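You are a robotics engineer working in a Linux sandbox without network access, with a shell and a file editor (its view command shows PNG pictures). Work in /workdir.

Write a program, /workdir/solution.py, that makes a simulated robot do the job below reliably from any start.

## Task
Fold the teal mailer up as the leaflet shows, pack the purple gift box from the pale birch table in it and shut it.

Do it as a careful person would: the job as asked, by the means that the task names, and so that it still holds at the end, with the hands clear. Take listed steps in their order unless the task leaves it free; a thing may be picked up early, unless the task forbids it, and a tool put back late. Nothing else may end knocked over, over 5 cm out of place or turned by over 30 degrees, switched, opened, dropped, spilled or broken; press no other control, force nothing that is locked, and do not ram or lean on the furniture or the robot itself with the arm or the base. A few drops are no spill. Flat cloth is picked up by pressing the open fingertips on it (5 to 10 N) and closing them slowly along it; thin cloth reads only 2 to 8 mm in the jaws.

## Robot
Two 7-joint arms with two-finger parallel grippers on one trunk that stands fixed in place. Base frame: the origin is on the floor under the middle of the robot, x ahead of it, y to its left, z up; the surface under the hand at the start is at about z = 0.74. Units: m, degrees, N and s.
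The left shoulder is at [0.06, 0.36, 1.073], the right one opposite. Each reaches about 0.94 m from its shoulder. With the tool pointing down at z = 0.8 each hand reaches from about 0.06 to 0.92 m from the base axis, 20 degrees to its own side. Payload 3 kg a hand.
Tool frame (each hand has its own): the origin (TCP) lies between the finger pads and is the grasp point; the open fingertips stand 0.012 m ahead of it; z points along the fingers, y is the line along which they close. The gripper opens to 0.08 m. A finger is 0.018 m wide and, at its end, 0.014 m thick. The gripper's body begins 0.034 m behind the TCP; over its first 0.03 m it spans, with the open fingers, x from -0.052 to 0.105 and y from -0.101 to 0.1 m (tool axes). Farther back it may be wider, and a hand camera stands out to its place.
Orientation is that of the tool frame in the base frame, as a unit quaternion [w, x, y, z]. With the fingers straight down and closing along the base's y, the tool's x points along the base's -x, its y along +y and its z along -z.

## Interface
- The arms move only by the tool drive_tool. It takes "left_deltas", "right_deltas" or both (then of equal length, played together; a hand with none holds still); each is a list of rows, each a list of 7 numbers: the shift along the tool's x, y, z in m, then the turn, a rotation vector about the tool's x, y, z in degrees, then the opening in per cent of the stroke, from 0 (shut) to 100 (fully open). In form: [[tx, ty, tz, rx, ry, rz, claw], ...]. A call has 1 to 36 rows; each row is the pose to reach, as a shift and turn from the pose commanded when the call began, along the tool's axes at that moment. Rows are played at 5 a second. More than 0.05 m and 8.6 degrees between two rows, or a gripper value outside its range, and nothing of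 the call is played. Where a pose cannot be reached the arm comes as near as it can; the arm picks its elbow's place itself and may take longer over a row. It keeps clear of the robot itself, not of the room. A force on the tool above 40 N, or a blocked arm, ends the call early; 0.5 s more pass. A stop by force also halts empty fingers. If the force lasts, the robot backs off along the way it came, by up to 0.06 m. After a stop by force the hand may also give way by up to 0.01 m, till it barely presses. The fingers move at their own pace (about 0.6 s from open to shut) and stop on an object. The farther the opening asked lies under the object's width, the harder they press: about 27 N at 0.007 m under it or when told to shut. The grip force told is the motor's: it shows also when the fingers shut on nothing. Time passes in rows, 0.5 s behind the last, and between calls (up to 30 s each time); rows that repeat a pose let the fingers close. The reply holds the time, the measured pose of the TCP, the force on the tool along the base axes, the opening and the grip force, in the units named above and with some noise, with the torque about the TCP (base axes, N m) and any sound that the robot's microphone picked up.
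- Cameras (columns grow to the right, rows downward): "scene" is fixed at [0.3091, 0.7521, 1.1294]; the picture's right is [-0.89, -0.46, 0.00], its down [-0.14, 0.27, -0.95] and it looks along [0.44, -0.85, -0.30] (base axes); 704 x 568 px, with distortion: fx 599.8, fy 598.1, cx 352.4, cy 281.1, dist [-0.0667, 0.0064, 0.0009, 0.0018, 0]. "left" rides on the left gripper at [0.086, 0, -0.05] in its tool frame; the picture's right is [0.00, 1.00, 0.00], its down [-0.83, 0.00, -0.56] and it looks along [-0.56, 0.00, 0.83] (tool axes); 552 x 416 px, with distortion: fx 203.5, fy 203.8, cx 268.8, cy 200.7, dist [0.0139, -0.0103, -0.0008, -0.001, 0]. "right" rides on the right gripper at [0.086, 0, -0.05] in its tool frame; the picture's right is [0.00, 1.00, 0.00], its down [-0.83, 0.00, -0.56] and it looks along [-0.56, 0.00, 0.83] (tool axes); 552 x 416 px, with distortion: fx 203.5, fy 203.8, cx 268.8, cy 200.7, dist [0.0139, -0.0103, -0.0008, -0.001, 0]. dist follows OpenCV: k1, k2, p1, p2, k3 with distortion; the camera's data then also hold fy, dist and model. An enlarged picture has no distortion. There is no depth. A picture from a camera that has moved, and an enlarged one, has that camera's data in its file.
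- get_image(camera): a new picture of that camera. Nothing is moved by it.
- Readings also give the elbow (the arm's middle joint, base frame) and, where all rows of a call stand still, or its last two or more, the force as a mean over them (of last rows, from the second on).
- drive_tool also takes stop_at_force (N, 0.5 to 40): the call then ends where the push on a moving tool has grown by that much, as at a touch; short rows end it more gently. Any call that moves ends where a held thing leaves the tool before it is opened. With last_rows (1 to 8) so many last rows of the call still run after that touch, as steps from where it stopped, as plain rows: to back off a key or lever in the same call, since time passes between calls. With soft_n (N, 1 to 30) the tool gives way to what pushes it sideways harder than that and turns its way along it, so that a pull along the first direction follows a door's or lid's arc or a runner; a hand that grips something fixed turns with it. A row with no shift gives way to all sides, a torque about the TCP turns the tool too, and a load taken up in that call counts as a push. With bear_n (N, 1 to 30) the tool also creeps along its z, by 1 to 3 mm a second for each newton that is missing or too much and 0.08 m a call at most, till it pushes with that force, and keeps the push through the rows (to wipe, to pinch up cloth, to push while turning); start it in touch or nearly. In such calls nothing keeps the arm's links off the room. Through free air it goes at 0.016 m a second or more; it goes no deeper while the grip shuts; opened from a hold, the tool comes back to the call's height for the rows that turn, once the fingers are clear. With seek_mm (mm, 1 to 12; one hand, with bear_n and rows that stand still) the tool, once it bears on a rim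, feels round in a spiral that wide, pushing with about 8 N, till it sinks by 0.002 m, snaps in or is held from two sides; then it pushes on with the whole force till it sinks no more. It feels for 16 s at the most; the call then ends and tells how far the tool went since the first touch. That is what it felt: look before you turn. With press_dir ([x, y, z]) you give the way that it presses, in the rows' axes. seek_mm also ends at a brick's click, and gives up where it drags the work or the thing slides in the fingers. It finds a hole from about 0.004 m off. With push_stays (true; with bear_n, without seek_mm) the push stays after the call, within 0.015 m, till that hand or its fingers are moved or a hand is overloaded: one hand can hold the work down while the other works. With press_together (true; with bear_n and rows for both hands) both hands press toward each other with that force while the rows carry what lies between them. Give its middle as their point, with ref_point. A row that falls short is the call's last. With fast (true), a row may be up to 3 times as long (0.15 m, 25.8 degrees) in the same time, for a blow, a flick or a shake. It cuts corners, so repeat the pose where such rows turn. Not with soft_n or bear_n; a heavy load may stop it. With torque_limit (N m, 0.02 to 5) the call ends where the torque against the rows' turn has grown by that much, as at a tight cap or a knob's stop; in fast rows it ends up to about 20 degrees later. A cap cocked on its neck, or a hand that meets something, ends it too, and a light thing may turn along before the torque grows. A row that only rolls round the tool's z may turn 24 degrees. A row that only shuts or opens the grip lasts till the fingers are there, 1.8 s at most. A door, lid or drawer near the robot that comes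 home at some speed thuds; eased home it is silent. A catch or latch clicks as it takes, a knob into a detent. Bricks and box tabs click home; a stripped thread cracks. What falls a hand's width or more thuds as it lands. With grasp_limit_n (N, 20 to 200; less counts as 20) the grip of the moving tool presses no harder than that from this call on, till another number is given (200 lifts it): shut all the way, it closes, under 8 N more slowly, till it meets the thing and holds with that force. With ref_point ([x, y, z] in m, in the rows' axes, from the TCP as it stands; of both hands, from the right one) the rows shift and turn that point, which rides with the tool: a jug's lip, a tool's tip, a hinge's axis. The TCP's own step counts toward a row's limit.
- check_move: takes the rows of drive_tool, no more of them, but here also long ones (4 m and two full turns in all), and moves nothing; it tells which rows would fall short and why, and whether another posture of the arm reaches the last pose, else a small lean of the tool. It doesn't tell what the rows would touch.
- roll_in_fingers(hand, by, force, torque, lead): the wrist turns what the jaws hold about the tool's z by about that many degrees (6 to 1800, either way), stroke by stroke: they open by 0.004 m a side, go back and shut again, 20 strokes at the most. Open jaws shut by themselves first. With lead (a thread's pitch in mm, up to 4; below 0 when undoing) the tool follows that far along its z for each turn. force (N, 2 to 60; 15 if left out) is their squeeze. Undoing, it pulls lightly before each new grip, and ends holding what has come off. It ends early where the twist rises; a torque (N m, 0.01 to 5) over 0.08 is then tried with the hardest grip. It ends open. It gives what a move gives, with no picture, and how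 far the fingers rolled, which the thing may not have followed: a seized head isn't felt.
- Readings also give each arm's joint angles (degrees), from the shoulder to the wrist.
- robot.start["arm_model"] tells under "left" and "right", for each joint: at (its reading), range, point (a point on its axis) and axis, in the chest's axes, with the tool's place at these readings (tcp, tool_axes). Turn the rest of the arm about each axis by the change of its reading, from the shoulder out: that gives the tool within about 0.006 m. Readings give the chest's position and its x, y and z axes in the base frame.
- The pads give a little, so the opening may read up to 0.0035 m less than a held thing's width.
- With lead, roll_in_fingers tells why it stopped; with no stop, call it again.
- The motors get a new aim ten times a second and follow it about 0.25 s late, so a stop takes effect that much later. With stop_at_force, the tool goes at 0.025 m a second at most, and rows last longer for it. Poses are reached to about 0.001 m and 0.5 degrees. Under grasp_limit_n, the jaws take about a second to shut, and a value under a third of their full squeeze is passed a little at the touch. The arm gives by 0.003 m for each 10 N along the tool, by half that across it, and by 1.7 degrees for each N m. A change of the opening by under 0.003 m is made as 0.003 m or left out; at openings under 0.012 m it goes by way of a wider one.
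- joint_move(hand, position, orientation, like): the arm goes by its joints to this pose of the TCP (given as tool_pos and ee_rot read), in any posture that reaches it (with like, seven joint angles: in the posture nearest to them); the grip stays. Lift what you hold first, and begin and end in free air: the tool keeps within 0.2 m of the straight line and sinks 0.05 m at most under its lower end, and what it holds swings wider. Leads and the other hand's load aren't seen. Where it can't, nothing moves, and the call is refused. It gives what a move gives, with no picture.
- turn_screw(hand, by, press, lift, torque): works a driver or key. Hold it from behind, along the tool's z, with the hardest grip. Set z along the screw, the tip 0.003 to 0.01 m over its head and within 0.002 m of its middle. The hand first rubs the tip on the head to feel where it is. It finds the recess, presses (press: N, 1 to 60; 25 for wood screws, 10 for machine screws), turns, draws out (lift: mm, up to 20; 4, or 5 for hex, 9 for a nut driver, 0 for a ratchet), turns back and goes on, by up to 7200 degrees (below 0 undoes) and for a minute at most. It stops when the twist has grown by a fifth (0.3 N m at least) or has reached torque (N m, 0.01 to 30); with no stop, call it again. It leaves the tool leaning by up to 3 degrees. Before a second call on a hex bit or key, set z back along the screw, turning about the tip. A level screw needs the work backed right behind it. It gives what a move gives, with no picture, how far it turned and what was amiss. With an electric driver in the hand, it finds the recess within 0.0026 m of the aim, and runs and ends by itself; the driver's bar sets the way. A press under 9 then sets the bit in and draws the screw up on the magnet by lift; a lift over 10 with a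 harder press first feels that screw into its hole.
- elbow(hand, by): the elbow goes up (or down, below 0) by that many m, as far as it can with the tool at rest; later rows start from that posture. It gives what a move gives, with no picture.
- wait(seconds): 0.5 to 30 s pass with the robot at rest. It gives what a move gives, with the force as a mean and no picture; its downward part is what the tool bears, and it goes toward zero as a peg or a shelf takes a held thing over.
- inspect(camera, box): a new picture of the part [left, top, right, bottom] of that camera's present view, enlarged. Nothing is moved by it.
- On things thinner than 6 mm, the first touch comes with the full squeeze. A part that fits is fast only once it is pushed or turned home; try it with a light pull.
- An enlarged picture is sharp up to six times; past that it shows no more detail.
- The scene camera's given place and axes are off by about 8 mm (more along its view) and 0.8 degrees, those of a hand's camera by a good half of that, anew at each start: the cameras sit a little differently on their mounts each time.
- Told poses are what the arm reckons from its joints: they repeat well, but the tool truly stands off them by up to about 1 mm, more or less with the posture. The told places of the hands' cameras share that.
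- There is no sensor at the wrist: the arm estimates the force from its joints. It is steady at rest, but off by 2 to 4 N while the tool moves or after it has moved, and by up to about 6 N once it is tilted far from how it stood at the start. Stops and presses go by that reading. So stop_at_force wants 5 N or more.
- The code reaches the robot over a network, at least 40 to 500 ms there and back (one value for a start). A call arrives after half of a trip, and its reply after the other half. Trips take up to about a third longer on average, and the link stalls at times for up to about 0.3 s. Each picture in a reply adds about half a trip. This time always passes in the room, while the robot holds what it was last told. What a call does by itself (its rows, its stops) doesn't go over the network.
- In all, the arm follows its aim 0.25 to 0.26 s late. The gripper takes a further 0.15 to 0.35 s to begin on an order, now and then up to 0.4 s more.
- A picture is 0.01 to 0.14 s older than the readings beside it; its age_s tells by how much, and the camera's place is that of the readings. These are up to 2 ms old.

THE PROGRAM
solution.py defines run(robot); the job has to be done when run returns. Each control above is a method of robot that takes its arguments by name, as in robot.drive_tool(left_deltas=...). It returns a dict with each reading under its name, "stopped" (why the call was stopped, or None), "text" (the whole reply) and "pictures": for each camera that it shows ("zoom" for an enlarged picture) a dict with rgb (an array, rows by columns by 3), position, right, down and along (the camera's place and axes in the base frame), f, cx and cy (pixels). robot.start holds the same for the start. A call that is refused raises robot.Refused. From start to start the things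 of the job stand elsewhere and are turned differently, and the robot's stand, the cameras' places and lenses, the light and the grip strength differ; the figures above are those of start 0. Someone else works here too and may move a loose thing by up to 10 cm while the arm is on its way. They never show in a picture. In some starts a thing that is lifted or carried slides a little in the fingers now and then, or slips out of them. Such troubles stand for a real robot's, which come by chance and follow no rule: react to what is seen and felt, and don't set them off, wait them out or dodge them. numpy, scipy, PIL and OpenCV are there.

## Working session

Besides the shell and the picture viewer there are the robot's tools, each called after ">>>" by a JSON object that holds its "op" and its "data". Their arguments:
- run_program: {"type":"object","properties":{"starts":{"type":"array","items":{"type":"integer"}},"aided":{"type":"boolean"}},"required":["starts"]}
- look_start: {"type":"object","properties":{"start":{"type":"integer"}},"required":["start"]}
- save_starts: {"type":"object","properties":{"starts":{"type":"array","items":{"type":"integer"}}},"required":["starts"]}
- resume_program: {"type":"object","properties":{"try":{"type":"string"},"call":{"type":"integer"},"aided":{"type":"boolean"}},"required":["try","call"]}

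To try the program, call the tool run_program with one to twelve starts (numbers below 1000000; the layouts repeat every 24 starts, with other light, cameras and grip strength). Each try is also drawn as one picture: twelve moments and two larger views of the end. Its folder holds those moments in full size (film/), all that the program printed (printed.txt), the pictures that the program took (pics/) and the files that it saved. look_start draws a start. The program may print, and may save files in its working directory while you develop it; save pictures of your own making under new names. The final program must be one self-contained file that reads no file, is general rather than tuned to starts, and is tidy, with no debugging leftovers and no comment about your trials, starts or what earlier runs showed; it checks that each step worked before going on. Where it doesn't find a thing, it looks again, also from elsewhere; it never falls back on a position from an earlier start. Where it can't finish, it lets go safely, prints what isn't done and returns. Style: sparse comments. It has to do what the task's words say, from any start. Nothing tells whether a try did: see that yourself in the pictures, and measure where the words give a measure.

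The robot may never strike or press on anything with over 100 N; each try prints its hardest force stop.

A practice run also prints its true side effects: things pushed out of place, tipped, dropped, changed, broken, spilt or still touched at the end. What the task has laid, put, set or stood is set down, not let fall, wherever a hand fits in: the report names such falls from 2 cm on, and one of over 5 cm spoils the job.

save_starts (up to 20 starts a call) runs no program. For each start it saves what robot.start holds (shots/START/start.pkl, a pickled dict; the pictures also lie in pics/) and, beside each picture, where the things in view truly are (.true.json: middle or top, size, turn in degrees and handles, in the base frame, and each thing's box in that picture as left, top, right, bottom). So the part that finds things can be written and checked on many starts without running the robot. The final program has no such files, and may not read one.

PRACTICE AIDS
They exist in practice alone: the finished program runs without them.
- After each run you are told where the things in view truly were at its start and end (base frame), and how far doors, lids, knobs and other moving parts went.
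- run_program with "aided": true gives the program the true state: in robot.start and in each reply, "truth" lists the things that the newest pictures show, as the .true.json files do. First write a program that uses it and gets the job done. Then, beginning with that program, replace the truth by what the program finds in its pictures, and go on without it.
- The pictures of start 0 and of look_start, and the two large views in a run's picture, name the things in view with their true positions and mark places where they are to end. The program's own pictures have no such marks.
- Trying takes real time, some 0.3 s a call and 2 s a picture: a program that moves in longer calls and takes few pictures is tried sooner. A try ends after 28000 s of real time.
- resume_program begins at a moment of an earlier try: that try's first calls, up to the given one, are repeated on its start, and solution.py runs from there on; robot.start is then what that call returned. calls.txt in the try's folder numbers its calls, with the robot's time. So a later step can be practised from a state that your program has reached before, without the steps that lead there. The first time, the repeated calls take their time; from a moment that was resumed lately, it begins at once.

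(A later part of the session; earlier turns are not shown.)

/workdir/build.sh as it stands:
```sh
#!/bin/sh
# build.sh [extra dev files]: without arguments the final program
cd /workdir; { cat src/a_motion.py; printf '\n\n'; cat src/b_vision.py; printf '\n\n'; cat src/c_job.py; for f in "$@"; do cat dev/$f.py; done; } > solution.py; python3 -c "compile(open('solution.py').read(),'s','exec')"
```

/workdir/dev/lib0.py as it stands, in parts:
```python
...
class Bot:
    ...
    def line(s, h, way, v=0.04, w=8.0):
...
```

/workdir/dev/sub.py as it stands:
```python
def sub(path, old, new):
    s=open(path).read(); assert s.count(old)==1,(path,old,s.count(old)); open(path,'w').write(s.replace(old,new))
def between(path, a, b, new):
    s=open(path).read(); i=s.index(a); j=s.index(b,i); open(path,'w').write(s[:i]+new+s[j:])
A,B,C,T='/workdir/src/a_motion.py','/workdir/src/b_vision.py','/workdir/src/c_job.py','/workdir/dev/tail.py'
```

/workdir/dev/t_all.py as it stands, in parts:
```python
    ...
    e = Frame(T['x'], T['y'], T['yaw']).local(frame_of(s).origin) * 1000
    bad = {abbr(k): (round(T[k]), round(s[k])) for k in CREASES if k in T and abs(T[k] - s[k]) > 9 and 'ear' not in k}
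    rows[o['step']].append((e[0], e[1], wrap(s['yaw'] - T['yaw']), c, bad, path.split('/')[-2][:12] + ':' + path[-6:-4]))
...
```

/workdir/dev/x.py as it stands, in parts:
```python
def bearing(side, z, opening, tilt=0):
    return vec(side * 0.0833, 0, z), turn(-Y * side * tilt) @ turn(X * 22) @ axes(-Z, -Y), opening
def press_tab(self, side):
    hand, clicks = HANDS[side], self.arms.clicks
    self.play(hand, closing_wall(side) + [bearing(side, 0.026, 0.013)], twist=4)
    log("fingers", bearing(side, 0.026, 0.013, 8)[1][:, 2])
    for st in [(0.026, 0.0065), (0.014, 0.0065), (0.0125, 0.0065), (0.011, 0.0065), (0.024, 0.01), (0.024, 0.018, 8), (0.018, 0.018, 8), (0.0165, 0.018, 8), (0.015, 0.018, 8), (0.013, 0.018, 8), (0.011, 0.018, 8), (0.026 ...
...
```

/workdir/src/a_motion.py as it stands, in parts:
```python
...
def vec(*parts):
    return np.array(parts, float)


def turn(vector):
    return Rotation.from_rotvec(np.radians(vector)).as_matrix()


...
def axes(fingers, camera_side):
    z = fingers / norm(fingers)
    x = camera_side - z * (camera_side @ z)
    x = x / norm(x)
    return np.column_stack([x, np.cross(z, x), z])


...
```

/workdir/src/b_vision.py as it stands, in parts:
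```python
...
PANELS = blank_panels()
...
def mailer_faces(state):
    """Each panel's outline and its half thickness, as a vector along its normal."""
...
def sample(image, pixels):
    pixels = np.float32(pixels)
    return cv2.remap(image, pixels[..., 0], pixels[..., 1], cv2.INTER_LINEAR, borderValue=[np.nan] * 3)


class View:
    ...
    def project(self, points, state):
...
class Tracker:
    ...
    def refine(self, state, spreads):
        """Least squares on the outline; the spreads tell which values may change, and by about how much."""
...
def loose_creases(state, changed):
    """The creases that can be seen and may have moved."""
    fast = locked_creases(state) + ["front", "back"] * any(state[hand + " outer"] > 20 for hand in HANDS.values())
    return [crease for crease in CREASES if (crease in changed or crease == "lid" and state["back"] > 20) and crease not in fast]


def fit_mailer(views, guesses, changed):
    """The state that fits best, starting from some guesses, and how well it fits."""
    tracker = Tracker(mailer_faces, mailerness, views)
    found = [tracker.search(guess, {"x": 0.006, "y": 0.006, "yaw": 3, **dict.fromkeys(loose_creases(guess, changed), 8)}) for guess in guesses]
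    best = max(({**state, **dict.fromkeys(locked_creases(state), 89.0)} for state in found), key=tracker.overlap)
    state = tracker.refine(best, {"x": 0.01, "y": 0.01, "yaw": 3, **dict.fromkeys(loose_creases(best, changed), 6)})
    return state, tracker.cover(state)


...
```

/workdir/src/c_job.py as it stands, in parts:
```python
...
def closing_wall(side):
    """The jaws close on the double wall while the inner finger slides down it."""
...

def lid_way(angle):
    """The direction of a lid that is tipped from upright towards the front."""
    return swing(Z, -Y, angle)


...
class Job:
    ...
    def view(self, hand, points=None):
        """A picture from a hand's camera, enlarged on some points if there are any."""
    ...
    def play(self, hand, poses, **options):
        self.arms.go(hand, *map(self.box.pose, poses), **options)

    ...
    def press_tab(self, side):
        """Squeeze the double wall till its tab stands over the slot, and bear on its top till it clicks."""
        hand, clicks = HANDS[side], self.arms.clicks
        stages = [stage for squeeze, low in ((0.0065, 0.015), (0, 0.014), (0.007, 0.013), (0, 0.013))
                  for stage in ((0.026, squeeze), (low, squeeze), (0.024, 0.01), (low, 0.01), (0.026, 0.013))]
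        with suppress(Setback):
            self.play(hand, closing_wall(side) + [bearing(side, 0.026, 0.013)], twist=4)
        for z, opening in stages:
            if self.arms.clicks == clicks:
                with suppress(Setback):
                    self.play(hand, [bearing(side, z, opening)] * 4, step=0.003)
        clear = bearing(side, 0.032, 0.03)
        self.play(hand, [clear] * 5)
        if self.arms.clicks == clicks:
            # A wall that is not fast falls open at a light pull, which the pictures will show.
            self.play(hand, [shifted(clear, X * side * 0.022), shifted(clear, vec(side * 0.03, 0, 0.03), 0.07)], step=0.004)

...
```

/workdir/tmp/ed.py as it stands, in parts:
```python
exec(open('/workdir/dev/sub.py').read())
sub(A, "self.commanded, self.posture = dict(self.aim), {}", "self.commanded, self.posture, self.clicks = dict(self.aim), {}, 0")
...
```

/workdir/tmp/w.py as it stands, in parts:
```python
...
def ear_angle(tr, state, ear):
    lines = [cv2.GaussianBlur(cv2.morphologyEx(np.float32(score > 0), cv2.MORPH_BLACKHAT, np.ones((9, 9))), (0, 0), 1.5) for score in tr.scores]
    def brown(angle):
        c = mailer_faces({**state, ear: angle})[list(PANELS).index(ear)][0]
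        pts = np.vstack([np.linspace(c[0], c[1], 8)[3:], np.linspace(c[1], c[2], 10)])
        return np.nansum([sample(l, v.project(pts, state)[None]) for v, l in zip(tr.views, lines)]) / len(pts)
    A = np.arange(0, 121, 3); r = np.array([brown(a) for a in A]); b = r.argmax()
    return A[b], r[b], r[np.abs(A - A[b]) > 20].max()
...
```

```bash
cd /workdir && python3 - <<'EOF'
exec(open('/workdir/dev/sub.py').read())
between(C, 'def bearing(', 'def lid_way', '''def bearing(side, z, opening, tilt=0):
    """Astride the double wall and tipped, so that the palm meets its top before the fingers meet the base."""
    return vec(side * 0.0833, 0, z), turn(-Y * side * tilt) @ turn(X * 22) @ axes(-Z, -Y), opening


''')
between(C, '        stages = [stage for squeeze', '        clear = bearing(', '''        stages = [stage for low in (0.0145, 0.0115, 0.0095)
                  for stage in ((0.026, 0.0065), (low, 0.0065), (0.026, 0.013, 6), (low, 0.013, 6), (0.026, 0.013))]
        with suppress(Setback):
            self.play(hand, closing_wall(side) + [bearing(side, 0.026, 0.013)], twist=4)
        for stage in stages:
            if self.arms.clicks == clicks:
                with suppress(Setback):
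                    self.play(hand, [bearing(side, *stage)] * 4, step=0.0025)
''')
sub(B, '''def fit_mailer(views''', '''def ear_angle(tracker, state, ear):
    """A folded ear stands in front of teal card and hardly shows in the outline, but its cut edge is a thin line."""
    lines = [cv2.GaussianBlur(cv2.morphologyEx(np.float32(score > 0), cv2.MORPH_BLACKHAT, np.ones((9, 9))), (0, 0), 1.5) for score in tracker.scores]

    def strength(angle):
        corners = mailer_faces({**state, ear: angle})[list(PANELS).index(ear)][0]
        points = np.vstack([np.linspace(*corners[:2], 8)[3:], np.linspace(*corners[1:3], 10)])
        return np.nansum([sample(image, view.project(points, state)[None]) for view, image in zip(tracker.views, lines)]) / len(points)

    angle = max(np.arange(30.0, 121, 3), key=strength)
    return angle if strength(angle) > 0.35 else state[ear]


def fit_mailer(views''')
sub(B, '''    state = tracker.refine(best, {"x": 0.01, "y": 0.01, "yaw": 3, **dict.fromkeys(loose_creases(best, changed), 6)})
    return''', '''    loose, place = loose_creases(best, changed), {"x": 0.01, "y": 0.01, "yaw": 3}
    state = tracker.refine(best, {**place, **dict.fromkeys(loose, 6)})
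    ears = {crease: ear_angle(tracker, state, crease) for crease in loose if "ear" in crease}
    if ears:
        state = tracker.refine({**state, **ears}, {**place, **{crease: 6 for crease in loose if crease not in ears}})
    return''')
EOF
./build.sh tail && sed -i "s/ and 'ear' not in k}/}/" dev/t_all.py && time python3 dev/t_all.py 073,069,068 ears,lock,side
```

```text
put the gift box aside   n=14 mean=[-0.  -1.1 -0.5] max=[5.9 3.  2.6] cov=0.93
fold the left ears       n=14 mean=[0.2 0.8 0.1] max=[1.1 2.7 0.9] cov=0.96
fold the right ears      n=14 mean=[0.2 0.8 0. ] max=[1.2 4.3 1.1] cov=0.95 073_start12:17{'lbe': (87, 99)} 073_start13:16{} 073_start7:15{'lbe': (84, 99)} 073_start9:15{'lbe': (84, 98)} 069_start1:15{'lbe': (84, 95)} 068_start10:15{'lbe': (84, 97)} 068_start3:16{'lbe': (83, 92)}
raise the right side     n=13 mean=[ 0.4  0.1 -0. ] max=[1.8 1.1 0.4] cov=0.95 073_start12:19{'lbe': (87, 99), 'rbe': (87, 103)} 073_start13:18{'rbe': (88, 99)} 073_start7:17{'lbe': (84, 99)} 073_start9:17{'lbe': (84, 98)} 069_start0:18{'rbe': (84, 99)} 069_start1:17{'lbe': (84, 95)} 068_start10:17{'lbe': (84, 97)} 068_start2:20{'rbe': (83, 98)} 068_start3:18{'lbe': (83, 92), 'rbe': (81, 91)}
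lock the right side      n=14 mean=[ 0.4  0.3 -0. ] max=[1.7 1.5 0.6] cov=0.94 073_start12:20{'lbe': (87, 99)} 073_start7:18{'lbe': (84, 99), 'rt': (78, 89), 'ri': (100, 89)} 073_start9:18{'lbe': (84, 98)} 069_start0:19{'li': (-25, -37), 'rt': (74, 89), 'ri': (104, 89)} 069_start1:18{'lbe': (84, 95)} 069_start5:23{'rbe': (84, 108), 'ro': (52, 73), 'rt': (50, 40), 'ri': (60, 32)} 068_start10:18{'lbe': (84, 97)} 068_start3:19{'lbe': (83, 92)}
raise the left side      n=13 mean=[-0.2  1.1  0.4] max=[1.2 3.3 1.3] cov=0.94 073_start12:22{'lbe': (87, 99)} 073_start7:20{'lbe': (84, 99), 'rt': (78, 89), 'ri': (100, 89)} 073_start9:20{'lbe': (84, 98)} 069_start0:21{'ro': (52, 90), 'rt': (52, 89), 'ri': (60, 89)} 069_start1:20{'lbe': (84, 95)} 068_start10:20{'lbe': (84, 97)}
lock the left side       n=13 mean=[5.6 4.1 3.4] max=[72.2 44.  45.8] cov=0.69 073_start7:21{'rt': (78, 89), 'ri': (101, 89)} 069_start0:22{'ba': (70, 89), 'li': (71, 26), 'lbe': (84, 51), 'lo': (50, 15), 'lt': (39, 12), 'ri': (52, 89)}
per fit 0.99
real	1m34.784s
user	1m33.599s
sys	0m1.232s
```

```bash
cd /workdir && sed -i 's/^TRUTH, SAVE, PROBE = .*/TRUTH, SAVE, PROBE = False, True, False/' dev/tail.py && ./build.sh tail && df -h . | tail -1 && du -sh runs
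```

```text
/dev/vda        252G  4.1G   78G   6% /
2.6G	runs
```

>>> {"op": "run_program", "data": {"starts": [14,15,16,17,18,7], "aided": true}}

```text
start 14: the program ran to its end; ended at 850 s after 288 calls; force stops 0; side effects: none; picture: runs/075_start14/film.png
truly, at the start (base frame, m): teal mailer middle [0.682, 0.134, 0.741], turned 4.0 degrees; gift box middle [0.723, -0.081, 0.75], turned -123.0 degrees; teal mailer inside top [0.682, 0.138, 0.742], turned 4.0 degrees; teal mailer left lid wing middle [0.58, 0.275, 0.741], turned to 0.0 degrees (shut 90.0, open 0.0); teal mailer tuck flap middle [0.669, 0.347, 0.741], turned to -0.0 degrees (shut 90.0, open 0.0); teal mailer lid middle [0.673, 0.279, 0.741], turned to -0.0 degrees (shut 90.0, open 0.0); teal mailer left back ear middle [0.573, 0.198, 0.741], turned to 0.0 degrees (shut 90.0, open 0.0); teal mailer back wall middle [0.677, 0.207, 0.741], turned to -0.0 degrees (shut 90.0, open 0.0); gift box middle [0.74, 0.45, 0.75], turned 5.0 degrees; teal mailer right lid wing middle [0.766, 0.287, 0.741], turned to 0.0 degrees (shut 90.0, open 0.0); gift box middle [0.74, -0.23, 0.75], turned 3.0 degrees; teal mailer left outer wall middle [0.575, 0.127, 0.741], turned to -0.0 degrees (shut 90.0, open 0.0); teal mailer left wall top middle [0.55, 0.125, 0.741], turned to -0.0 degrees (shut 90.0, open 0.0); teal mailer left inner wall middle [0.527, 0.124, 0.741], turned to -0.0 degrees (shut 90.0, open 0.0); teal mailer right back ear middle [0.782, 0.212, 0.741], turned to 0.0 degrees (shut 90.0, open 0.0); teal mailer left front ear middle [0.582, 0.056, 0.741], turned to -0.0 degrees (shut 90.0, open 0.0)
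truly, at the end (base frame, m): teal mailer middle [0.581, -0.018, 0.741], turned -87.0 degrees; gift box middle [0.581, -0.019, 0.752], turned -87.0 degrees; teal mailer inside top [0.585, -0.017, 0.742], turned -87.0 degrees; teal mailer right wall top middle [0.586, -0.101, 0.785], turned to 88.1 degrees (shut 90.0, open 0.0); teal mailer right outer wall middle [0.586, -0.103, 0.763], turned to 89.4 degrees (shut 90.0, open 0.0); teal mailer right lid wing middle [0.584, -0.094, 0.767], turned to 94.1 degrees (shut 90.0, open 0.0); teal mailer left wall top middle [0.576, 0.066, 0.785], turned to 88.8 degrees (shut 90.0, open 0.0); teal mailer right inner wall middle [0.586, -0.098, 0.764], turned to 90.9 degrees (shut 90.0, open 0.0); teal mailer left outer wall middle [0.576, 0.068, 0.763], turned to 89.4 degrees (shut 90.0, open 0.0); teal mailer left inner wall middle [0.576, 0.063, 0.764], turned to 90.3 degrees (shut 90.0, open 0.0); teal mailer left lid wing middle [0.575, 0.056, 0.768], turned to 103.2 degrees (shut 90.0, open 0.0); gift box middle [0.74, -0.23, 0.75], turned 3.0 degrees; teal mailer lid middle [0.581, -0.018, 0.783], turned to 91.5 degrees (shut 90.0, open 0.0); teal mailer front wall middle [0.53, -0.021, 0.763], turned to 89.4 degrees (shut 90.0, open 0.0); teal mailer tuck flap middle [0.532, -0.021, 0.762], turned to 87.9 degrees (shut 90.0, open 0.0); teal mailer back wall middle [0.632, -0.015, 0.763], turned to 90.9 degrees (shut 90.0, open 0.0)
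truly, parts that move: teal mailer left lid wing turns from 90 (shut) to 0 (open) degrees: 0 at the start, -11.8 to 172 on the way, 103.2 at the end; teal mailer tuck flap turns from 90 (shut) to 0 (open) degrees: -0 at the start, -0 to 127.2 on the way, 87.9 at the end; teal mailer lid turns from 90 (shut) to 0 (open) degrees: -0 at the start, -66 to 91.5 on the way, 91.5 at the end; teal mailer left back ear turns from 90 (shut) to 0 (open) degrees: 0 at the start, 0 to 143.4 on the way, 89.4 at the end; teal mailer back wall turns from 90 (shut) to 0 (open) degrees: -0 at the start, -0 to 136.1 on the way, 90.9 at the end; teal mailer right lid wing turns from 90 (shut) to 0 (open) degrees: 0 at the start, -0.1 to 172 on the way, 94.1 at the end; teal mailer left outer wall turns from 90 (shut) to 0 (open) degrees: -0 at the start, -0 to 90.5 on the way, 89.4 at the end; teal mailer left wall top turns from 90 (shut) to 0 (open) degrees: -0 at the start, -0.2 to 100.4 on the way, 88.8 at the end
Done 288 849.4

start 15: the program ran to its end; ended at 746 s after 293 calls; force stops 0; side effects: none; picture: runs/075_start15/film.png
truly, at the start (base frame, m): teal mailer middle [0.675, 0.209, 0.741], turned -24.0 degrees; gift box middle [0.691, -0.023, 0.75], turned 144.0 degrees; teal mailer inside top [0.677, 0.213, 0.742], turned -24.0 degrees; gift box middle [0.74, -0.13, 0.75], turned 3.0 degrees; teal mailer left inner wall middle [0.533, 0.274, 0.741], turned to -0.0 degrees (shut 90.0, open 0.0); teal mailer right front ear middle [0.742, 0.101, 0.741], turned to -0.0 degrees (shut 90.0, open 0.0); teal mailer left wall top middle [0.555, 0.264, 0.741], turned to -0.0 degrees (shut 90.0, open 0.0); teal mailer left outer wall middle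 [0.577, 0.254, 0.741], turned to -0.0 degrees (shut 90.0, open 0.0); teal mailer left back ear middle [0.609, 0.318, 0.741], turned to 0.0 degrees (shut 90.0, open 0.0); teal mailer left front ear middle [0.55, 0.188, 0.741], turned to -0.0 degrees (shut 90.0, open 0.0); teal mailer front wall middle [0.645, 0.143, 0.741], turned to 0.0 degrees (shut 90.0, open 0.0); teal mailer left lid wing middle [0.651, 0.382, 0.741], turned to 0.0 degrees (shut 90.0, open 0.0); teal mailer right outer wall middle [0.774, 0.165, 0.741], turned to -0.0 degrees (shut 90.0, open 0.0); teal mailer right wall top middle [0.796, 0.155, 0.741], turned to 0.0 degrees (shut 90.0, open 0.0); teal mailer right inner wall middle [0.818, 0.145, 0.741], turned to 0.0 degrees (shut 90.0, open 0.0); teal mailer back wall middle [0.706, 0.276, 0.741], turned to -0.0 degrees (shut 90.0, open 0.0)
truly, at the end (base frame, m): teal mailer middle [0.576, 0.039, 0.741], turned -86.0 degrees; gift box middle [0.575, 0.04, 0.752], turned 94.0 degrees; teal mailer inside top [0.58, 0.04, 0.742], turned -86.0 degrees; teal mailer right wall top middle [0.582, -0.044, 0.785], turned to 90.5 degrees (shut 90.0, open 0.0); teal mailer left wall top middle [0.57, 0.123, 0.785], turned to 89.4 degrees (shut 90.0, open 0.0); teal mailer right outer wall middle [0.582, -0.046, 0.763], turned to 89.4 degrees (shut 90.0, open 0.0); teal mailer right lid wing middle [0.58, -0.037, 0.767], turned to 94.4 degrees (shut 90.0, open 0.0); teal mailer right inner wall middle [0.582, -0.041, 0.764], turned to 88.6 degrees (shut 90.0, open 0.0); teal mailer left outer wall middle [0.57, 0.125, 0.763], turned to 89.4 degrees (shut 90.0, open 0.0); teal mailer left inner wall middle [0.571, 0.12, 0.764], turned to 89.7 degrees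 (shut 90.0, open 0.0); teal mailer left lid wing middle [0.57, 0.113, 0.768], turned to 103.4 degrees (shut 90.0, open 0.0); gift box middle [0.74, -0.13, 0.75], turned 3.0 degrees; teal mailer lid middle [0.577, 0.039, 0.783], turned to 91.5 degrees (shut 90.0, open 0.0); teal mailer front wall middle [0.525, 0.036, 0.763], turned to 89.4 degrees (shut 90.0, open 0.0); teal mailer tuck flap middle [0.527, 0.036, 0.762], turned to 87.9 degrees (shut 90.0, open 0.0); teal mailer back wall middle [0.627, 0.043, 0.763], turned to 90.9 degrees (shut 90.0, open 0.0)
truly, parts that move: teal mailer left inner wall turns from 90 (shut) to 0 (open) degrees: -0 at the start, -0 to 109.3 on the way, 89.7 at the end; teal mailer right front ear turns from 90 (shut) to 0 (open) degrees: -0 at the start, -8.4 to 143.7 on the way, 89.4 at the end; teal mailer left wall top turns from 90 (shut) to 0 (open) degrees: -0 at the start, -0.2 to 98.8 on the way, 89.4 at the end; teal mailer left outer wall turns from 90 (shut) to 0 (open) degrees: -0 at the start, -0 to 90.6 on the way, 89.4 at the end; teal mailer left back ear turns from 90 (shut) to 0 (open) degrees: 0 at the start, 0 to 143.4 on the way, 89.4 at the end; teal mailer left front ear turns from 90 (shut) to 0 (open) degrees: -0 at the start, -8.4 to 144.2 on the way, 89.4 at the end; teal mailer front wall turns from 90 (shut) to 0 (open) degrees: 0 at the start, 0 to 141.5 on the way, 89.4 at the end; teal mailer left lid wing turns from 90 (shut) to 0 (open) degrees: 0 at the start, -11.3 to 172 on the way, 103.4 at the end
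Done 293 746.0

start 16: the program ran to its end; ended at 751 s after 290 calls; force stops 0; side effects: none; picture: runs/075_start16/film.png
truly, at the start (base frame, m): teal mailer middle [0.648, 0.067, 0.741], turned -47.0 degrees; gift box middle [0.767, -0.185, 0.75], turned -88.0 degrees; teal mailer inside top [0.651, 0.07, 0.742], turned -47.0 degrees; gift box middle [0.74, -0.28, 0.75], turned 3.0 degrees; teal mailer left inner wall middle [0.542, 0.182, 0.741], turned to 0.0 degrees (shut 90.0, open 0.0); teal mailer left wall top middle [0.558, 0.165, 0.741], turned to 0.0 degrees (shut 90.0, open 0.0); teal mailer left outer wall middle [0.575, 0.147, 0.741], turned to -0.0 degrees (shut 90.0, open 0.0); teal mailer left back ear middle [0.629, 0.193, 0.741], turned to 0.0 degrees (shut 90.0, open 0.0); teal mailer left front ear middle [0.524, 0.096, 0.741], turned to -0.0 degrees (shut 90.0, open 0.0); teal mailer right front ear middle [0.666, -0.058, 0.741], turned to -0.0 degrees (shut 90.0, open 0.0); teal mailer left lid wing middle [0.693, 0.236, 0.741], turned to 0.0 degrees (shut 90.0, open 0.0); teal mailer back wall middle [0.702, 0.117, 0.741], turned to -0.0 degrees (shut 90.0, open 0.0); teal mailer front wall middle [0.594, 0.018, 0.741], turned to 0.0 degrees (shut 90.0, open 0.0); teal mailer right inner wall middle [0.753, -0.048, 0.741], turned to 0.0 degrees (shut 90.0, open 0.0); teal mailer right wall top middle [0.737, -0.03, 0.741], turned to 0.0 degrees (shut 90.0, open 0.0); teal mailer lid middle [0.755, 0.165, 0.741], turned to -0.0 degrees (shut 90.0, open 0.0)
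truly, at the end (base frame, m): teal mailer middle [0.577, -0.013, 0.741], turned -83.0 degrees; gift box middle [0.578, -0.013, 0.752], turned -83.0 degrees; teal mailer inside top [0.581, -0.012, 0.742], turned -83.0 degrees; teal mailer right wall top middle [0.587, -0.096, 0.785], turned to 87.9 degrees (shut 90.0, open 0.0); teal mailer left wall top middle [0.567, 0.07, 0.785], turned to 89.4 degrees (shut 90.0, open 0.0); teal mailer right outer wall middle [0.587, -0.098, 0.763], turned to 89.4 degrees (shut 90.0, open 0.0); teal mailer right lid wing middle [0.585, -0.089, 0.767], turned to 94.4 degrees (shut 90.0, open 0.0); teal mailer right inner wall middle [0.587, -0.093, 0.764], turned to 91.1 degrees (shut 90.0, open 0.0); teal mailer left outer wall middle [0.567, 0.073, 0.763], turned to 89.4 degrees (shut 90.0, open 0.0); teal mailer left inner wall middle [0.568, 0.068, 0.764], turned to 89.7 degrees (shut 90.0, open 0.0); teal mailer left lid wing middle [0.567, 0.06, 0.768], turned to 103.4 degrees (shut 90.0, open 0.0); gift box middle [0.74, -0.28, 0.75], turned 3.0 degrees; teal mailer lid middle [0.578, -0.013, 0.783], turned to 91.5 degrees (shut 90.0, open 0.0); teal mailer front wall middle [0.526, -0.019, 0.763], turned to 89.4 degrees (shut 90.0, open 0.0); teal mailer tuck flap middle [0.528, -0.019, 0.762], turned to 87.9 degrees (shut 90.0, open 0.0); gift box middle [0.74, 0.4, 0.75], turned 5.0 degrees
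truly, parts that move: teal mailer left inner wall turns from 90 (shut) to 0 (open) degrees: 0 at the start, 0 to 99.2 on the way, 89.7 at the end; teal mailer left wall top turns from 90 (shut) to 0 (open) degrees: 0 at the start, -0.2 to 100.1 on the way, 89.4 at the end; teal mailer left outer wall turns from 90 (shut) to 0 (open) degrees: -0 at the start, -0 to 90.5 on the way, 89.4 at the end; teal mailer left back ear turns from 90 (shut) to 0 (open) degrees: 0 at the start, 0 to 144.8 on the way, 89.4 at the end; teal mailer left front ear turns from 90 (shut) to 0 (open) degrees: -0 at the start, -6.9 to 141.3 on the way, 89.4 at the end; teal mailer right front ear turns from 90 (shut) to 0 (open) degrees: -0 at the start, -6.9 to 141.3 on the way, 89.4 at the end; teal mailer left lid wing turns from 90 (shut) to 0 (open) degrees: 0 at the start, -9.9 to 172 on the way, 103.4 at the end; teal mailer back wall turns from 90 (shut) to 0 (open) degrees: -0 at the start, -0 to 136.5 on the way, 90.9 at the end
Done 290 750.5

start 17: the program ran to its end; ended at 769 s after 304 calls; force stops 1, the hardest at 40 N; side effects: none; picture: runs/075_start17/film.png
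truly, at the start (base frame, m): teal mailer middle [0.65, 0.157, 0.741], turned -63.0 degrees; gift box middle [0.627, -0.122, 0.75], turned 35.0 degrees; teal mailer inside top [0.654, 0.159, 0.742], turned -63.0 degrees; teal mailer left inner wall middle [0.578, 0.296, 0.741], turned to 0.0 degrees (shut 90.0, open 0.0); teal mailer left wall top middle [0.589, 0.275, 0.741], turned to 0.0 degrees (shut 90.0, open 0.0); teal mailer left outer wall middle [0.6, 0.253, 0.741], turned to -0.0 degrees (shut 90.0, open 0.0); teal mailer left back ear middle [0.665, 0.283, 0.741], turned to 0.0 degrees (shut 90.0, open 0.0); teal mailer left front ear middle [0.538, 0.217, 0.741], turned to -0.0 degrees (shut 90.0, open 0.0); gift box middle [0.69, 0.4, 0.75], turned 5.0 degrees; gift box middle [0.69, -0.28, 0.75], turned 3.0 degrees; teal mailer left lid wing middle [0.738, 0.308, 0.741], turned to 0.0 degrees (shut 90.0, open 0.0); teal mailer back wall middle [0.715, 0.191, 0.741], turned to -0.0 degrees (shut 90.0, open 0.0); teal mailer right front ear middle [0.635, 0.031, 0.741], turned to -0.0 degrees (shut 90.0, open 0.0); teal mailer front wall middle [0.586, 0.124, 0.741], turned to 0.0 degrees (shut 90.0, open 0.0); teal mailer right inner wall middle [0.722, 0.019, 0.741], turned to 0.0 degrees (shut 90.0, open 0.0); teal mailer lid middle [0.779, 0.224, 0.741], turned to -0.0 degrees (shut 90.0, open 0.0)
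truly, at the end (base frame, m): teal mailer middle [0.582, -0.015, 0.741], turned -85.0 degrees; gift box middle [0.583, -0.016, 0.752], turned 95.0 degrees; teal mailer inside top [0.586, -0.015, 0.742], turned -85.0 degrees; teal mailer right wall top middle [0.589, -0.099, 0.785], turned to 86.8 degrees (shut 90.0, open 0.0); teal mailer left wall top middle [0.575, 0.068, 0.785], turned to 93.4 degrees (shut 90.0, open 0.0); teal mailer right outer wall middle [0.59, -0.101, 0.763], turned to 89.4 degrees (shut 90.0, open 0.0); teal mailer right lid wing middle [0.587, -0.092, 0.767], turned to 94.6 degrees (shut 90.0, open 0.0); teal mailer right inner wall middle [0.589, -0.096, 0.764], turned to 92.2 degrees (shut 90.0, open 0.0); teal mailer left outer wall middle [0.575, 0.07, 0.763], turned to 89.4 degrees (shut 90.0, open 0.0); gift box middle [0.69, -0.28, 0.75], turned 3.0 degrees; teal mailer left inner wall middle [0.576, 0.065, 0.763], turned to 85.7 degrees (shut 90.0, open 0.0); teal mailer left lid wing middle [0.575, 0.058, 0.768], turned to 103.4 degrees (shut 90.0, open 0.0); teal mailer lid middle [0.583, -0.015, 0.783], turned to 91.5 degrees (shut 90.0, open 0.0); teal mailer front wall middle [0.531, -0.02, 0.763], turned to 89.4 degrees (shut 90.0, open 0.0); teal mailer tuck flap middle [0.533, -0.02, 0.762], turned to 87.9 degrees (shut 90.0, open 0.0); gift box middle [0.69, 0.4, 0.75], turned 5.0 degrees
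truly, parts that move: teal mailer left inner wall turns from 90 (shut) to 0 (open) degrees: 0 at the start, 0 to 107.7 on the way, 85.7 at the end; teal mailer left wall top turns from 90 (shut) to 0 (open) degrees: 0 at the start, -0.2 to 98.6 on the way, 93.4 at the end; teal mailer left outer wall turns from 90 (shut) to 0 (open) degrees: -0 at the start, -0 to 90.6 on the way, 89.4 at the end; teal mailer left back ear turns from 90 (shut) to 0 (open) degrees: 0 at the start, -0.6 to 144.3 on the way, 89.4 at the end; teal mailer left front ear turns from 90 (shut) to 0 (open) degrees: -0 at the start, -6.7 to 141.7 on the way, 89.4 at the end; teal mailer left lid wing turns from 90 (shut) to 0 (open) degrees: 0 at the start, -9.3 to 172 on the way, 103.4 at the end; teal mailer back wall turns from 90 (shut) to 0 (open) degrees: -0 at the start, -0.1 to 137.4 on the way, 90.9 at the end; teal mailer right front ear turns from 90 (shut) to 0 (open) degrees: -0 at the start, -6.7 to 140.1 on the way, 89.4 at the end
Done 304 768.4

start 18: the program ran to its end; ended at 753 s after 313 calls; force stops 0; side effects: none; picture: runs/075_start18/film.png
truly, at the start (base frame, m): teal mailer middle [0.673, 0.277, 0.741], turned -119.0 degrees; gift box middle [0.692, -0.066, 0.75], turned -36.0 degrees; teal mailer inside top [0.677, 0.275, 0.742], turned -119.0 degrees; gift box middle [0.69, -0.18, 0.75], turned 3.0 degrees; teal mailer right inner wall middle [0.597, 0.141, 0.741], turned to 0.0 degrees (shut 90.0, open 0.0); teal mailer front wall middle [0.61, 0.312, 0.741], turned to 0.0 degrees (shut 90.0, open 0.0); teal mailer right wall top middle [0.609, 0.162, 0.741], turned to 0.0 degrees (shut 90.0, open 0.0); teal mailer left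 front ear middle [0.662, 0.404, 0.741], turned to -0.0 degrees (shut 90.0, open 0.0); teal mailer right front ear middle [0.56, 0.22, 0.741], turned to -0.0 degrees (shut 90.0, open 0.0); teal mailer right back ear middle [0.684, 0.15, 0.741], turned to 0.0 degrees (shut 90.0, open 0.0); teal mailer right outer wall middle [0.62, 0.183, 0.741], turned to -0.0 degrees (shut 90.0, open 0.0); gift box middle [0.69, 0.5, 0.75], turned 5.0 degrees; teal mailer right lid wing middle [0.756, 0.124, 0.741], turned to 0.0 degrees (shut 90.0, open 0.0); teal mailer left outer wall middle [0.726, 0.371, 0.741], turned to -0.0 degrees (shut 90.0, open 0.0); teal mailer left wall top middle [0.738, 0.392, 0.741], turned to 0.0 degrees (shut 90.0, open 0.0); teal mailer left inner wall middle [0.749, 0.413, 0.741], turned to 0.0 degrees (shut 90.0, open 0.0)
truly, at the end (base frame, m): teal mailer middle [0.585, -0.015, 0.741], turned -84.0 degrees; gift box middle [0.586, -0.014, 0.752], turned -85.0 degrees; teal mailer inside top [0.589, -0.014, 0.742], turned -84.0 degrees; teal mailer right wall top middle [0.593, -0.098, 0.785], turned to 87.4 degrees (shut 90.0, open 0.0); teal mailer left wall top middle [0.577, 0.069, 0.785], turned to 89.0 degrees (shut 90.0, open 0.0); teal mailer right outer wall middle [0.593, -0.1, 0.763], turned to 89.4 degrees (shut 90.0, open 0.0); teal mailer right lid wing middle [0.591, -0.091, 0.767], turned to 94.4 degrees (shut 90.0, open 0.0); teal mailer right inner wall middle [0.593, -0.095, 0.764], turned to 91.6 degrees (shut 90.0, open 0.0); teal mailer left outer wall middle [0.576, 0.071, 0.763], turned to 89.4 degrees (shut 90.0, open 0.0); teal mailer left inner wall middle [0.577, 0.066, 0.764], turned to 90.0 degrees (shut 90.0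, open 0.0); teal mailer left lid wing middle [0.576, 0.059, 0.768], turned to 103.4 degrees (shut 90.0, open 0.0); gift box middle [0.69, -0.18, 0.75], turned 3.0 degrees; teal mailer lid middle [0.585, -0.015, 0.783], turned to 91.3 degrees (shut 90.0, open 0.0); teal mailer front wall middle [0.534, -0.02, 0.763], turned to 89.4 degrees (shut 90.0, open 0.0); teal mailer tuck flap middle [0.536, -0.02, 0.762], turned to 88.1 degrees (shut 90.0, open 0.0); teal mailer back wall middle [0.635, -0.01, 0.763], turned to 91.1 degrees (shut 90.0, open 0.0)
truly, parts that move: teal mailer right inner wall turns from 90 (shut) to 0 (open) degrees: 0 at the start, 0 to 107.6 on the way, 91.6 at the end; teal mailer front wall turns from 90 (shut) to 0 (open) degrees: 0 at the start, 0 to 142.6 on the way, 89.4 at the end; teal mailer right wall top turns from 90 (shut) to 0 (open) degrees: 0 at the start, -0.2 to 98.9 on the way, 87.4 at the end; teal mailer left front ear turns from 90 (shut) to 0 (open) degrees: -0 at the start, -10.6 to 143.5 on the way, 89.4 at the end; teal mailer right front ear turns from 90 (shut) to 0 (open) degrees: -0 at the start, -10.6 to 144.5 on the way, 89.4 at the end; teal mailer right back ear turns from 90 (shut) to 0 (open) degrees: 0 at the start, 0 to 142.6 on the way, 89.4 at the end; teal mailer right outer wall turns from 90 (shut) to 0 (open) degrees: -0 at the start, -0 to 90.5 on the way, 89.4 at the end; teal mailer right lid wing turns from 90 (shut) to 0 (open) degrees: 0 at the start, -0.3 to 172 on the way, 94.4 at the end
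Done 313 752.6

start 7: the program ran to its end; ended at 758 s after 302 calls; force stops 0; side effects: none; picture: runs/075_start7/film.png
truly, at the start (base frame, m): teal mailer middle [0.675, 0.104, 0.741], turned -57.0 degrees; gift box middle [0.599, -0.23, 0.75], turned -176.0 degrees; teal mailer inside top [0.678, 0.106, 0.742], turned -57.0 degrees; teal mailer left inner wall middle [0.589, 0.234, 0.741], turned to 0.0 degrees (shut 90.0, open 0.0); teal mailer left front ear middle [0.558, 0.152, 0.741], turned to -0.0 degrees (shut 90.0, open 0.0); teal mailer left wall top middle [0.602, 0.214, 0.741], turned to 0.0 degrees (shut 90.0, open 0.0); teal mailer left outer wall middle [0.616, 0.194, 0.741], turned to -0.0 degrees (shut 90.0, open 0.0); teal mailer left back ear middle [0.677, 0.231, 0.741], turned to 0.0 degrees (shut 90.0, open 0.0); teal mailer front wall middle [0.614, 0.064, 0.741], turned to 0.0 degrees (shut 90.0, open 0.0); gift box middle [0.74, -0.33, 0.75], turned 3.0 degrees; teal mailer left lid wing middle [0.747, 0.263, 0.741], turned to 0.0 degrees (shut 90.0, open 0.0); gift box middle [0.74, 0.35, 0.75], turned 5.0 degrees; teal mailer back wall middle [0.736, 0.144, 0.741], turned to -0.0 degrees (shut 90.0, open 0.0); teal mailer right front ear middle [0.673, -0.023, 0.741], turned to -0.0 degrees (shut 90.0, open 0.0); teal mailer lid middle [0.796, 0.183, 0.741], turned to -0.0 degrees (shut 90.0, open 0.0)
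truly, at the end (base frame, m): teal mailer middle [0.58, -0.015, 0.741], turned -86.0 degrees; gift box middle [0.58, -0.016, 0.752], turned -86.0 degrees; teal mailer inside top [0.584, -0.014, 0.742], turned -86.0 degrees; teal mailer right wall top middle [0.586, -0.098, 0.785], turned to 87.2 degrees (shut 90.0, open 0.0); teal mailer left wall top middle [0.574, 0.069, 0.785], turned to 88.7 degrees (shut 90.0, open 0.0); teal mailer right outer wall middle [0.586, -0.101, 0.763], turned to 89.4 degrees (shut 90.0, open 0.0); teal mailer right lid wing middle [0.584, -0.091, 0.767], turned to 93.7 degrees (shut 90.0, open 0.0); teal mailer right inner wall middle [0.586, -0.095, 0.764], turned to 91.9 degrees (shut 90.0, open 0.0); teal mailer left outer wall middle [0.573, 0.071, 0.763], turned to 89.4 degrees (shut 90.0, open 0.0); teal mailer left inner wall middle [0.574, 0.066, 0.764], turned to 90.3 degrees (shut 90.0, open 0.0); teal mailer left lid wing middle [0.573, 0.059, 0.768], turned to 103.4 degrees (shut 90.0, open 0.0); gift box middle [0.74, -0.33, 0.75], turned 3.0 degrees; teal mailer lid middle [0.58, -0.015, 0.783], turned to 91.5 degrees (shut 90.0, open 0.0); gift box middle [0.74, 0.35, 0.75], turned 5.0 degrees; teal mailer front wall middle [0.529, -0.018, 0.763], turned to 89.4 degrees (shut 90.0, open 0.0); teal mailer tuck flap middle [0.531, -0.018, 0.762], turned to 87.9 degrees (shut 90.0, open 0.0)
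truly, parts that move: teal mailer left inner wall turns from 90 (shut) to 0 (open) degrees: 0 at the start, 0 to 103.8 on the way, 90.3 at the end; teal mailer left front ear turns from 90 (shut) to 0 (open) degrees: -0 at the start, -8.7 to 140.9 on the way, 89.4 at the end; teal mailer left wall top turns from 90 (shut) to 0 (open) degrees: 0 at the start, -0.2 to 97.7 on the way, 88.7 at the end; teal mailer left outer wall turns from 90 (shut) to 0 (open) degrees: -0 at the start, -0 to 90.5 on the way, 89.4 at the end; teal mailer left back ear turns from 90 (shut) to 0 (open) degrees: 0 at the start, 0 to 144.2 on the way, 89.4 at the end; teal mailer front wall turns from 90 (shut) to 0 (open) degrees: 0 at the start, 0 to 141.6 on the way, 89.4 at the end; teal mailer left lid wing turns from 90 (shut) to 0 (open) degrees: 0 at the start, -11.8 to 172 on the way, 103.4 at the end; teal mailer back wall turns from 90 (shut) to 0 (open) degrees: -0 at the start, -0 to 135.9 on the way, 90.9 at the end
Done 302 758.3
```

```bash
cd /workdir && cat dev/sum.py; python3 dev/sum.py 075; for s in 14 15 16 17 18 7; do echo start $s; grep -n -i "click" runs/075_start$s/log.txt | cut -c1-220; done
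```

```text
"""python3 dev/sum.py RUN : only what stands out"""
import sys,re,subprocess
for l in subprocess.run(['python3','/workdir/dev/brief.py',sys.argv[1]],capture_output=True,text=True).stdout.split('\n'):
    if l.startswith('####'): print(l[:330]); continue
    looks=re.findall(r'\[(.*?)\]',l); odd=[]
    for k in looks:
        e=re.search(r'\((.*?),(.*?),(.*?)\)',k)
        if e and max(abs(float(e[1])),abs(float(e[2])))>3 and not re.match('put|bring| ',l): odd.append('err')
        if any(abs(int(a)-int(b))>9 for n,a,b in re.findall(r'(\w+)=(-?\d+)/(-?\d+)',k) if n[-2:] not in('fe','be') and not (n=='lid' and int(a)>87)): odd.append('ang')
        c=re.search(r' (0\.\d\d)',k)
        if c and float(c[1])<0.89: odd.append('cov')
    f=re.search(r'Fmax=(\d+)',l)
    if odd or '!' in l or (len(looks)>1 and not l.startswith('bring')) or len(looks)>8 or (f and int(f[1])>25) or l.count('<g')>3 or (l.startswith('lock') and 'CLICK' not in l): print('  ',l[:300])
#### 075_start14 Done 288 849.4
   put the gift box aside @5: <g02 -3,-7,-1> <g03 3,1,-0> <g04 1,-3,-0> <g05 4,-2,0> [06 0.96 (2.9,-1.5,-0.3) ]
#### 075_start15 Done 293 746.0
#### 075_start16 Done 290 750.5
#### 075_start17 Done 304 768.4
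   lock the right side @151: !passed its limit#162 CLICK#166 [20 0.96 (1.4,-1.1,-0.2) fro=88/89 bac=87/89 lid=-26/-28 rfe=89/89 rbe=89/89 ro=89/90 rt=87/89 ri=92/89] Fmax=27
#### 075_start18 Done 313 752.6
   bring the blank to the @19: [05 0.94 (-1.4,-1.5,0.9) ] [06 0.95 (-0.4,-0.6,0.7) ] [07 0.95 (-0.7,-0.1,1.4) ] [08 0.95 (0.9,1.6,1.0) ] [09 0.95 (-1.2,1.4,-0.1) ] [10 0.96 (0.3,1.5,-0.6) ] [11 0.95 (1.5,4.5,0.3) ] [12 0.95 (1.3,4.8,0.4) ] [calibrate13 0.95 (-0.6,1.5,-0.2) ]
#### 075_start7 Done 302 758.3
   lock the right side @145: CLICK#164 [18 0.96 (1.3,-0.4,0.5) fro=89/89 bac=87/89 lid=-24/-26 rfe=89/89 rbe=89/89 ro=89/90 rt=88/89 ri=91/89] Fmax=28
start 14
137:#149 t=449.2 drive n=8 r p=[ 0.5493 -0.0841  0.76  ] F=[0.8, -6.4, 11.7] w=0.0064 g=6.0 q=[ -30   60   59  123 -105   53  105] heard: click
168:#185 t=548.5 drive n=8 l p=[0.5505 0.0842 0.7596] F=[-1.6, 2.4, 12.2] w=0.0072 g=4.6 q=[ -31   61   60  123 -106   53  105] heard: click
start 15
143:#156 t=403.2 drive n=8 r p=[ 0.5489 -0.0342  0.7594] F=[-0.6, -0.9, 1.4] w=0.0076 g=0.6 q=[ -26   66   62  118 -105   58  105] heard: click | stopped in row 7 (right hand): the held thing left the tool; the commanded
174:#192 t=485.5 drive n=8 l p=[0.5491 0.133  0.7598] F=[-2.0, 3.9, 12.5] w=0.0072 g=2.1 q=[ -4  36  24 126 -92  21 109] heard: click
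start 16
144:#157 t=410.4 drive n=8 r p=[ 0.5522 -0.0822  0.7598] F=[0.2, -2.5, 12.7] w=0.0127 g=0.1 q=[ -27   60   59  121 -102   58  102] heard: click
175:#193 t=496.5 drive n=8 l p=[0.5514 0.0847 0.7594] F=[-0.2, 4.7, 11.9] w=0.0074 g=2.5 q=[ -30   61   59  123 -105   52  105] heard: click
start 17
152:#166 t=423.8 drive n=9 r p=[ 0.5012 -0.0836  0.7597] F=[-2.2, -6.4, 22.6] w=0.0078 g=6.0 q=[  1  35  27 129 -93  25 117] heard: click
182:#201 t=511.4 drive n=8 l p=[0.4993 0.0839 0.759 ] F=[0.2, 3.0, -0.8] w=0.0074 g=1.6 q=[  9  33  18 129 -90  20 116] heard: click | stopped in row 7 (left hand): the held thing left the tool; the commanded pose is now
start 18
161:#178 t=432.1 drive n=8 r p=[ 0.497  -0.0844  0.7664] F=[-0.9, -1.1, 0.5] w=0.0129 g=0.4 q=[ -2  35  33 130 -87  34 111] heard: click
190:#212 t=510.4 drive n=8 l p=[0.5    0.0844 0.7619] F=[-2.7, 5.0, 17.9] w=0.007 g=16.9 q=[ 10  32  18 129 -91  20 118] heard: click
start 7
151:#164 t=418.9 drive n=10 r p=[ 0.5506 -0.0827  0.7662] F=[-0.4, -0.1, -2.5] w=0.0128 g=0.0 q=[ -28   59   60  122 -101   58  102] heard: click
182:#200 t=502.7 drive n=8 l p=[0.5508 0.0842 0.7595] F=[-2.6, 0.4, -1.4] w=0.0062 g=38.6 q=[ -30   61   60  123 -105   53  104] heard: click | stopped in row 8 (left hand): the held thing left the tool; the commanded po
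```

```bash
cd /workdir && sed -n 143,154p runs/075_start17/log.txt | cut -c1-330; echo; sed -n 142,153p runs/075_start7/log.txt | cut -c1-260;  echo; sed -n 154,163p runs/075_start18/log.txt | cut -c1-260
```

```text
#157 t=406.9 drive n=21 r p=[ 0.5006 -0.0818  0.7656] F=[2.5, 0.0, -1.9] w=0.0133 g=0.1 q=[ 10  32  18 130 -77  21 105] stopped in row 20 (right hand): the held thing left the tool; the commanded pose is now the measured one
#158 t=408.0 drive n=2 l p=[0.5223 0.0929 0.7911] F=[1.8, 2.0, 5.0] w=0.0536 g=0.0 q=[-55  81  66 128 -74  35 -40] r p=[ 0.5007 -0.0822  0.7657] F=[1.1, 2.8, -0.8] w=0.0133 g=0.1 q=[ 12  31  15 129 -90  19 117] 
#159 t=410.0 drive n=4 r p=[ 0.5008 -0.0839  0.7659] F=[3.1, 0.2, -1.3] w=0.0107 g=1.4 q=[ 12  31  15 130 -89  19 117] stopped in row 3 (right hand): the held thing left the tool; the commanded pose is now the measured one
#160 t=411.9 drive n=2 l p=[0.5222 0.0932 0.7907] F=[-1.2, 2.9, 4.3] w=0.0533 g=0.0 q=[-55  81  66 128 -74  36 -40] r p=[ 0.501  -0.0835  0.7655] F=[2.5, -0.8, -2.3] w=0.0063 g=40.2 q=[ 12  31  15 130 -88  19 116] 
#161 t=414.2 drive n=8 r p=[ 0.501  -0.0832  0.7654] F=[-3.5, -6.7, 26.3] w=0.0063 g=39.7 q=[ 13  31  15 129 -89  20 117] 
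#162 t=415.4 drive n=8 r p=[ 0.4986 -0.0821  0.7608] F=[3.1, 1.1, 1.1] w=0.0133 g=0.2 q=[ 13  32  15 129 -88  20 116] stopped in row 3 (right hand): the force on the tool passed its limit at 40 N (the readings are from after the stop); the commanded pose is now the measured one
#163 t=417.3 drive n=6 l p=[0.5222 0.0931 0.7907] F=[1.9, 1.5, 2.3] w=0.0533 g=0.0 q=[-55  81  66 128 -74  35 -40] r p=[ 0.4993 -0.0816  0.7604] F=[-4.4, -3.0, 15.9] w=0.0129 g=9.8 q=[ 14  32  16 129 -82  25 110] 
#164 t=419.6 drive n=8 r p=[ 0.5014 -0.0826  0.7656] F=[2.5, 1.7, -2.0] w=0.0141 g=0.4 q=[ 13  31  15 129 -89  20 117] 
#165 t=421.3 drive n=4 r p=[ 0.5018 -0.0838  0.7653] F=[1.3, -3.4, -1.3] w=0.007 g=2.6 q=[ 13  31  15 130 -89  20 117] 
#166 t=423.8 drive n=9 r p=[ 0.5012 -0.0836  0.7597] F=[-2.2, -6.4, 22.6] w=0.0078 g=6.0 q=[  1  35  27 129 -93  25 117] heard: click
#167 t=425.5 drive n=5 r p=[ 0.5013 -0.0828  0.772 ] F=[0.5, -0.4, -1.4] w=0.0296 g=0.1 q=[  1  33  27 130 -91  25 116] 
#168 t=429.4 drive n=16 l p=[0.5209 0.2493 1.0393] F=[-0.6, 1.4, -2.4] w=0.0795 g=0.1 q=[-91  60 107 141 -55  57 -11] r p=[ 0.52   -0.2494  1.04  ] F=[3.3, 2.1, 0.0] w=0.0799 g=0.0 q=[ 12 -16  -2 145  23  40 -66] 

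#155 t=397.3 drive n=8 r p=[ 0.5506 -0.0822  0.7606] F=[0.1, -0.4, 14.0] w=0.0136 g=0.5 q=[ -28   60   60  122 -101   58  102] 
#156 t=399.6 drive n=8 r p=[ 0.5503 -0.0827  0.7665] F=[-0.4, 0.3, -1.9] w=0.0136 g=0.2 q=[ -31   60   60  124 -105   53  104] 
#157 t=401.4 drive n=4 r p=[ 0.5509 -0.0834  0.7664] F=[-0.8, 0.8, -2.1] w=0.0073 g=0.3 q=[ -31   60   60  124 -105   53  104] 
#158 t=404.4 drive n=9 r p=[ 0.5502 -0.0825  0.7604] F=[-2.5, -3.9, 22.2] w=0.0082 g=6.0 q=[ -31   61   60  123 -105   52  104] 
#159 t=406.8 drive n=9 r p=[ 0.5505 -0.083   0.766 ] F=[-1.0, 1.8, -2.1] w=0.0132 g=0.3 q=[ -28   59   60  122 -101   59  102] 
#160 t=409.3 drive n=9 r p=[ 0.5505 -0.0819  0.7603] F=[-1.2, -2.2, 20.8] w=0.0131 g=0.1 q=[ -27   60   60  122 -101   58  102] 
#161 t=411.8 drive n=9 r p=[ 0.5505 -0.0829  0.7666] F=[-1.5, 0.3, -1.9] w=0.0132 g=0.3 q=[ -31   61   61  124 -105   53  104] 
#162 t=413.6 drive n=4 r p=[ 0.5504 -0.0834  0.7667] F=[-1.7, -1.7, -1.4] w=0.007 g=2.1 q=[ -32   61   61  124 -105   53  104] 
#163 t=416.3 drive n=10 r p=[ 0.5503 -0.0827  0.7596] F=[-2.2, -6.4, 27.2] w=0.0078 g=4.7 q=[ -31   61   60  123 -105   53  104] 
#164 t=418.9 drive n=10 r p=[ 0.5506 -0.0827  0.7662] F=[-0.4, -0.1, -2.5] w=0.0128 g=0.0 q=[ -28   59   60  122 -101   58  102] heard: click
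#165 t=420.6 drive n=5 r p=[ 0.5503 -0.083   0.7724] F=[-1.1, -0.6, -1.9] w=0.0298 g=0.0 q=[ -32   60   61  124 -104   54  104] 
#166 t=424.4 drive n=16 l p=[0.571  0.2495 1.0401] F=[0.1, 0.0, -0.2] w=0.08 g=0.1 q=[-84  57 101 132 -53  56 -14] r p=[ 0.5706 -0.2501  1.0394] F=[-0.4, 1.7, -0.7] w=0.08 g=0.0 q=[-80  72 103 131 -65  68  -8] 

#171 t=409.4 drive n=8 l p=[0.5211 0.0905 0.7928] F=[1.5, 1.9, 11.0] w=0.0538 g=0.1 q=[-55  82  66 128 -74  36 -41] 
#172 t=413.6 drive n=18 r p=[ 0.4751 -0.2124  0.7819] F=[0.2, 0.0, 1.4] w=0.0297 g=0.2 q=[-55  46  50 148 -50   4  43] 
#173 t=420.4 drive n=31 r p=[ 0.4933 -0.0737  0.788 ] F=[1.1, -0.8, 2.1] w=0.0297 g=0.2 q=[-12  35  39 131 -44  26  70] 
#174 t=425.4 drive n=21 r p=[ 0.4964 -0.0845  0.7655] F=[-1.8, 0.2, 1.8] w=0.0134 g=0.7 q=[  8  32  20 130 -83  21 111] stopped in row 21 (right hand): the held thing left the tool; the commanded pose is now the measured one
#175 t=426.2 drive n=1 l p=[0.5216 0.0912 0.7908] F=[2.2, 0.6, 8.9] w=0.054 g=0.1 q=[-55  82  66 128 -74  36 -41] r p=[ 0.4968 -0.0846  0.7665] F=[-1.5, -0.3, 1.5] w=0.0134 g=0.3 q=[ 10  31  18 130 -89  21 117] 
#176 t=427.8 drive n=4 r p=[ 0.4969 -0.0864  0.7658] F=[-1.2, -4.6, 2.4] w=0.0067 g=5.0 q=[ 10  31  18 130 -89  21 117] 
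#177 t=430.0 drive n=8 r p=[ 0.4979 -0.0862  0.76  ] F=[-2.5, -7.3, 17.8] w=0.007 g=6.1 q=[ -4  36  32 130 -95  28 118] 
#178 t=432.1 drive n=8 r p=[ 0.497  -0.0844  0.7664] F=[-0.9, -1.1, 0.5] w=0.0129 g=0.4 q=[ -2  35  33 130 -87  34 111] heard: click
#179 t=433.7 drive n=5 r p=[ 0.4973 -0.0844  0.7722] F=[-1.6, 0.3, 0.4] w=0.03 g=0.0 q=[ -4  34  32 131 -93  28 116] 
#180 t=437.5 drive n=16 l p=[0.5206 0.2497 1.0395] F=[0.5, 0.5, -0.9] w=0.0801 g=0.0 q=[-91  61 107 141 -55  58 -11] r p=[ 0.5197 -0.2498  1.0401] F=[-1.0, 0.0, 0.8] w=0.0795 g=0.0 q=[  9 -16   1 145  24  40 -67] 
```

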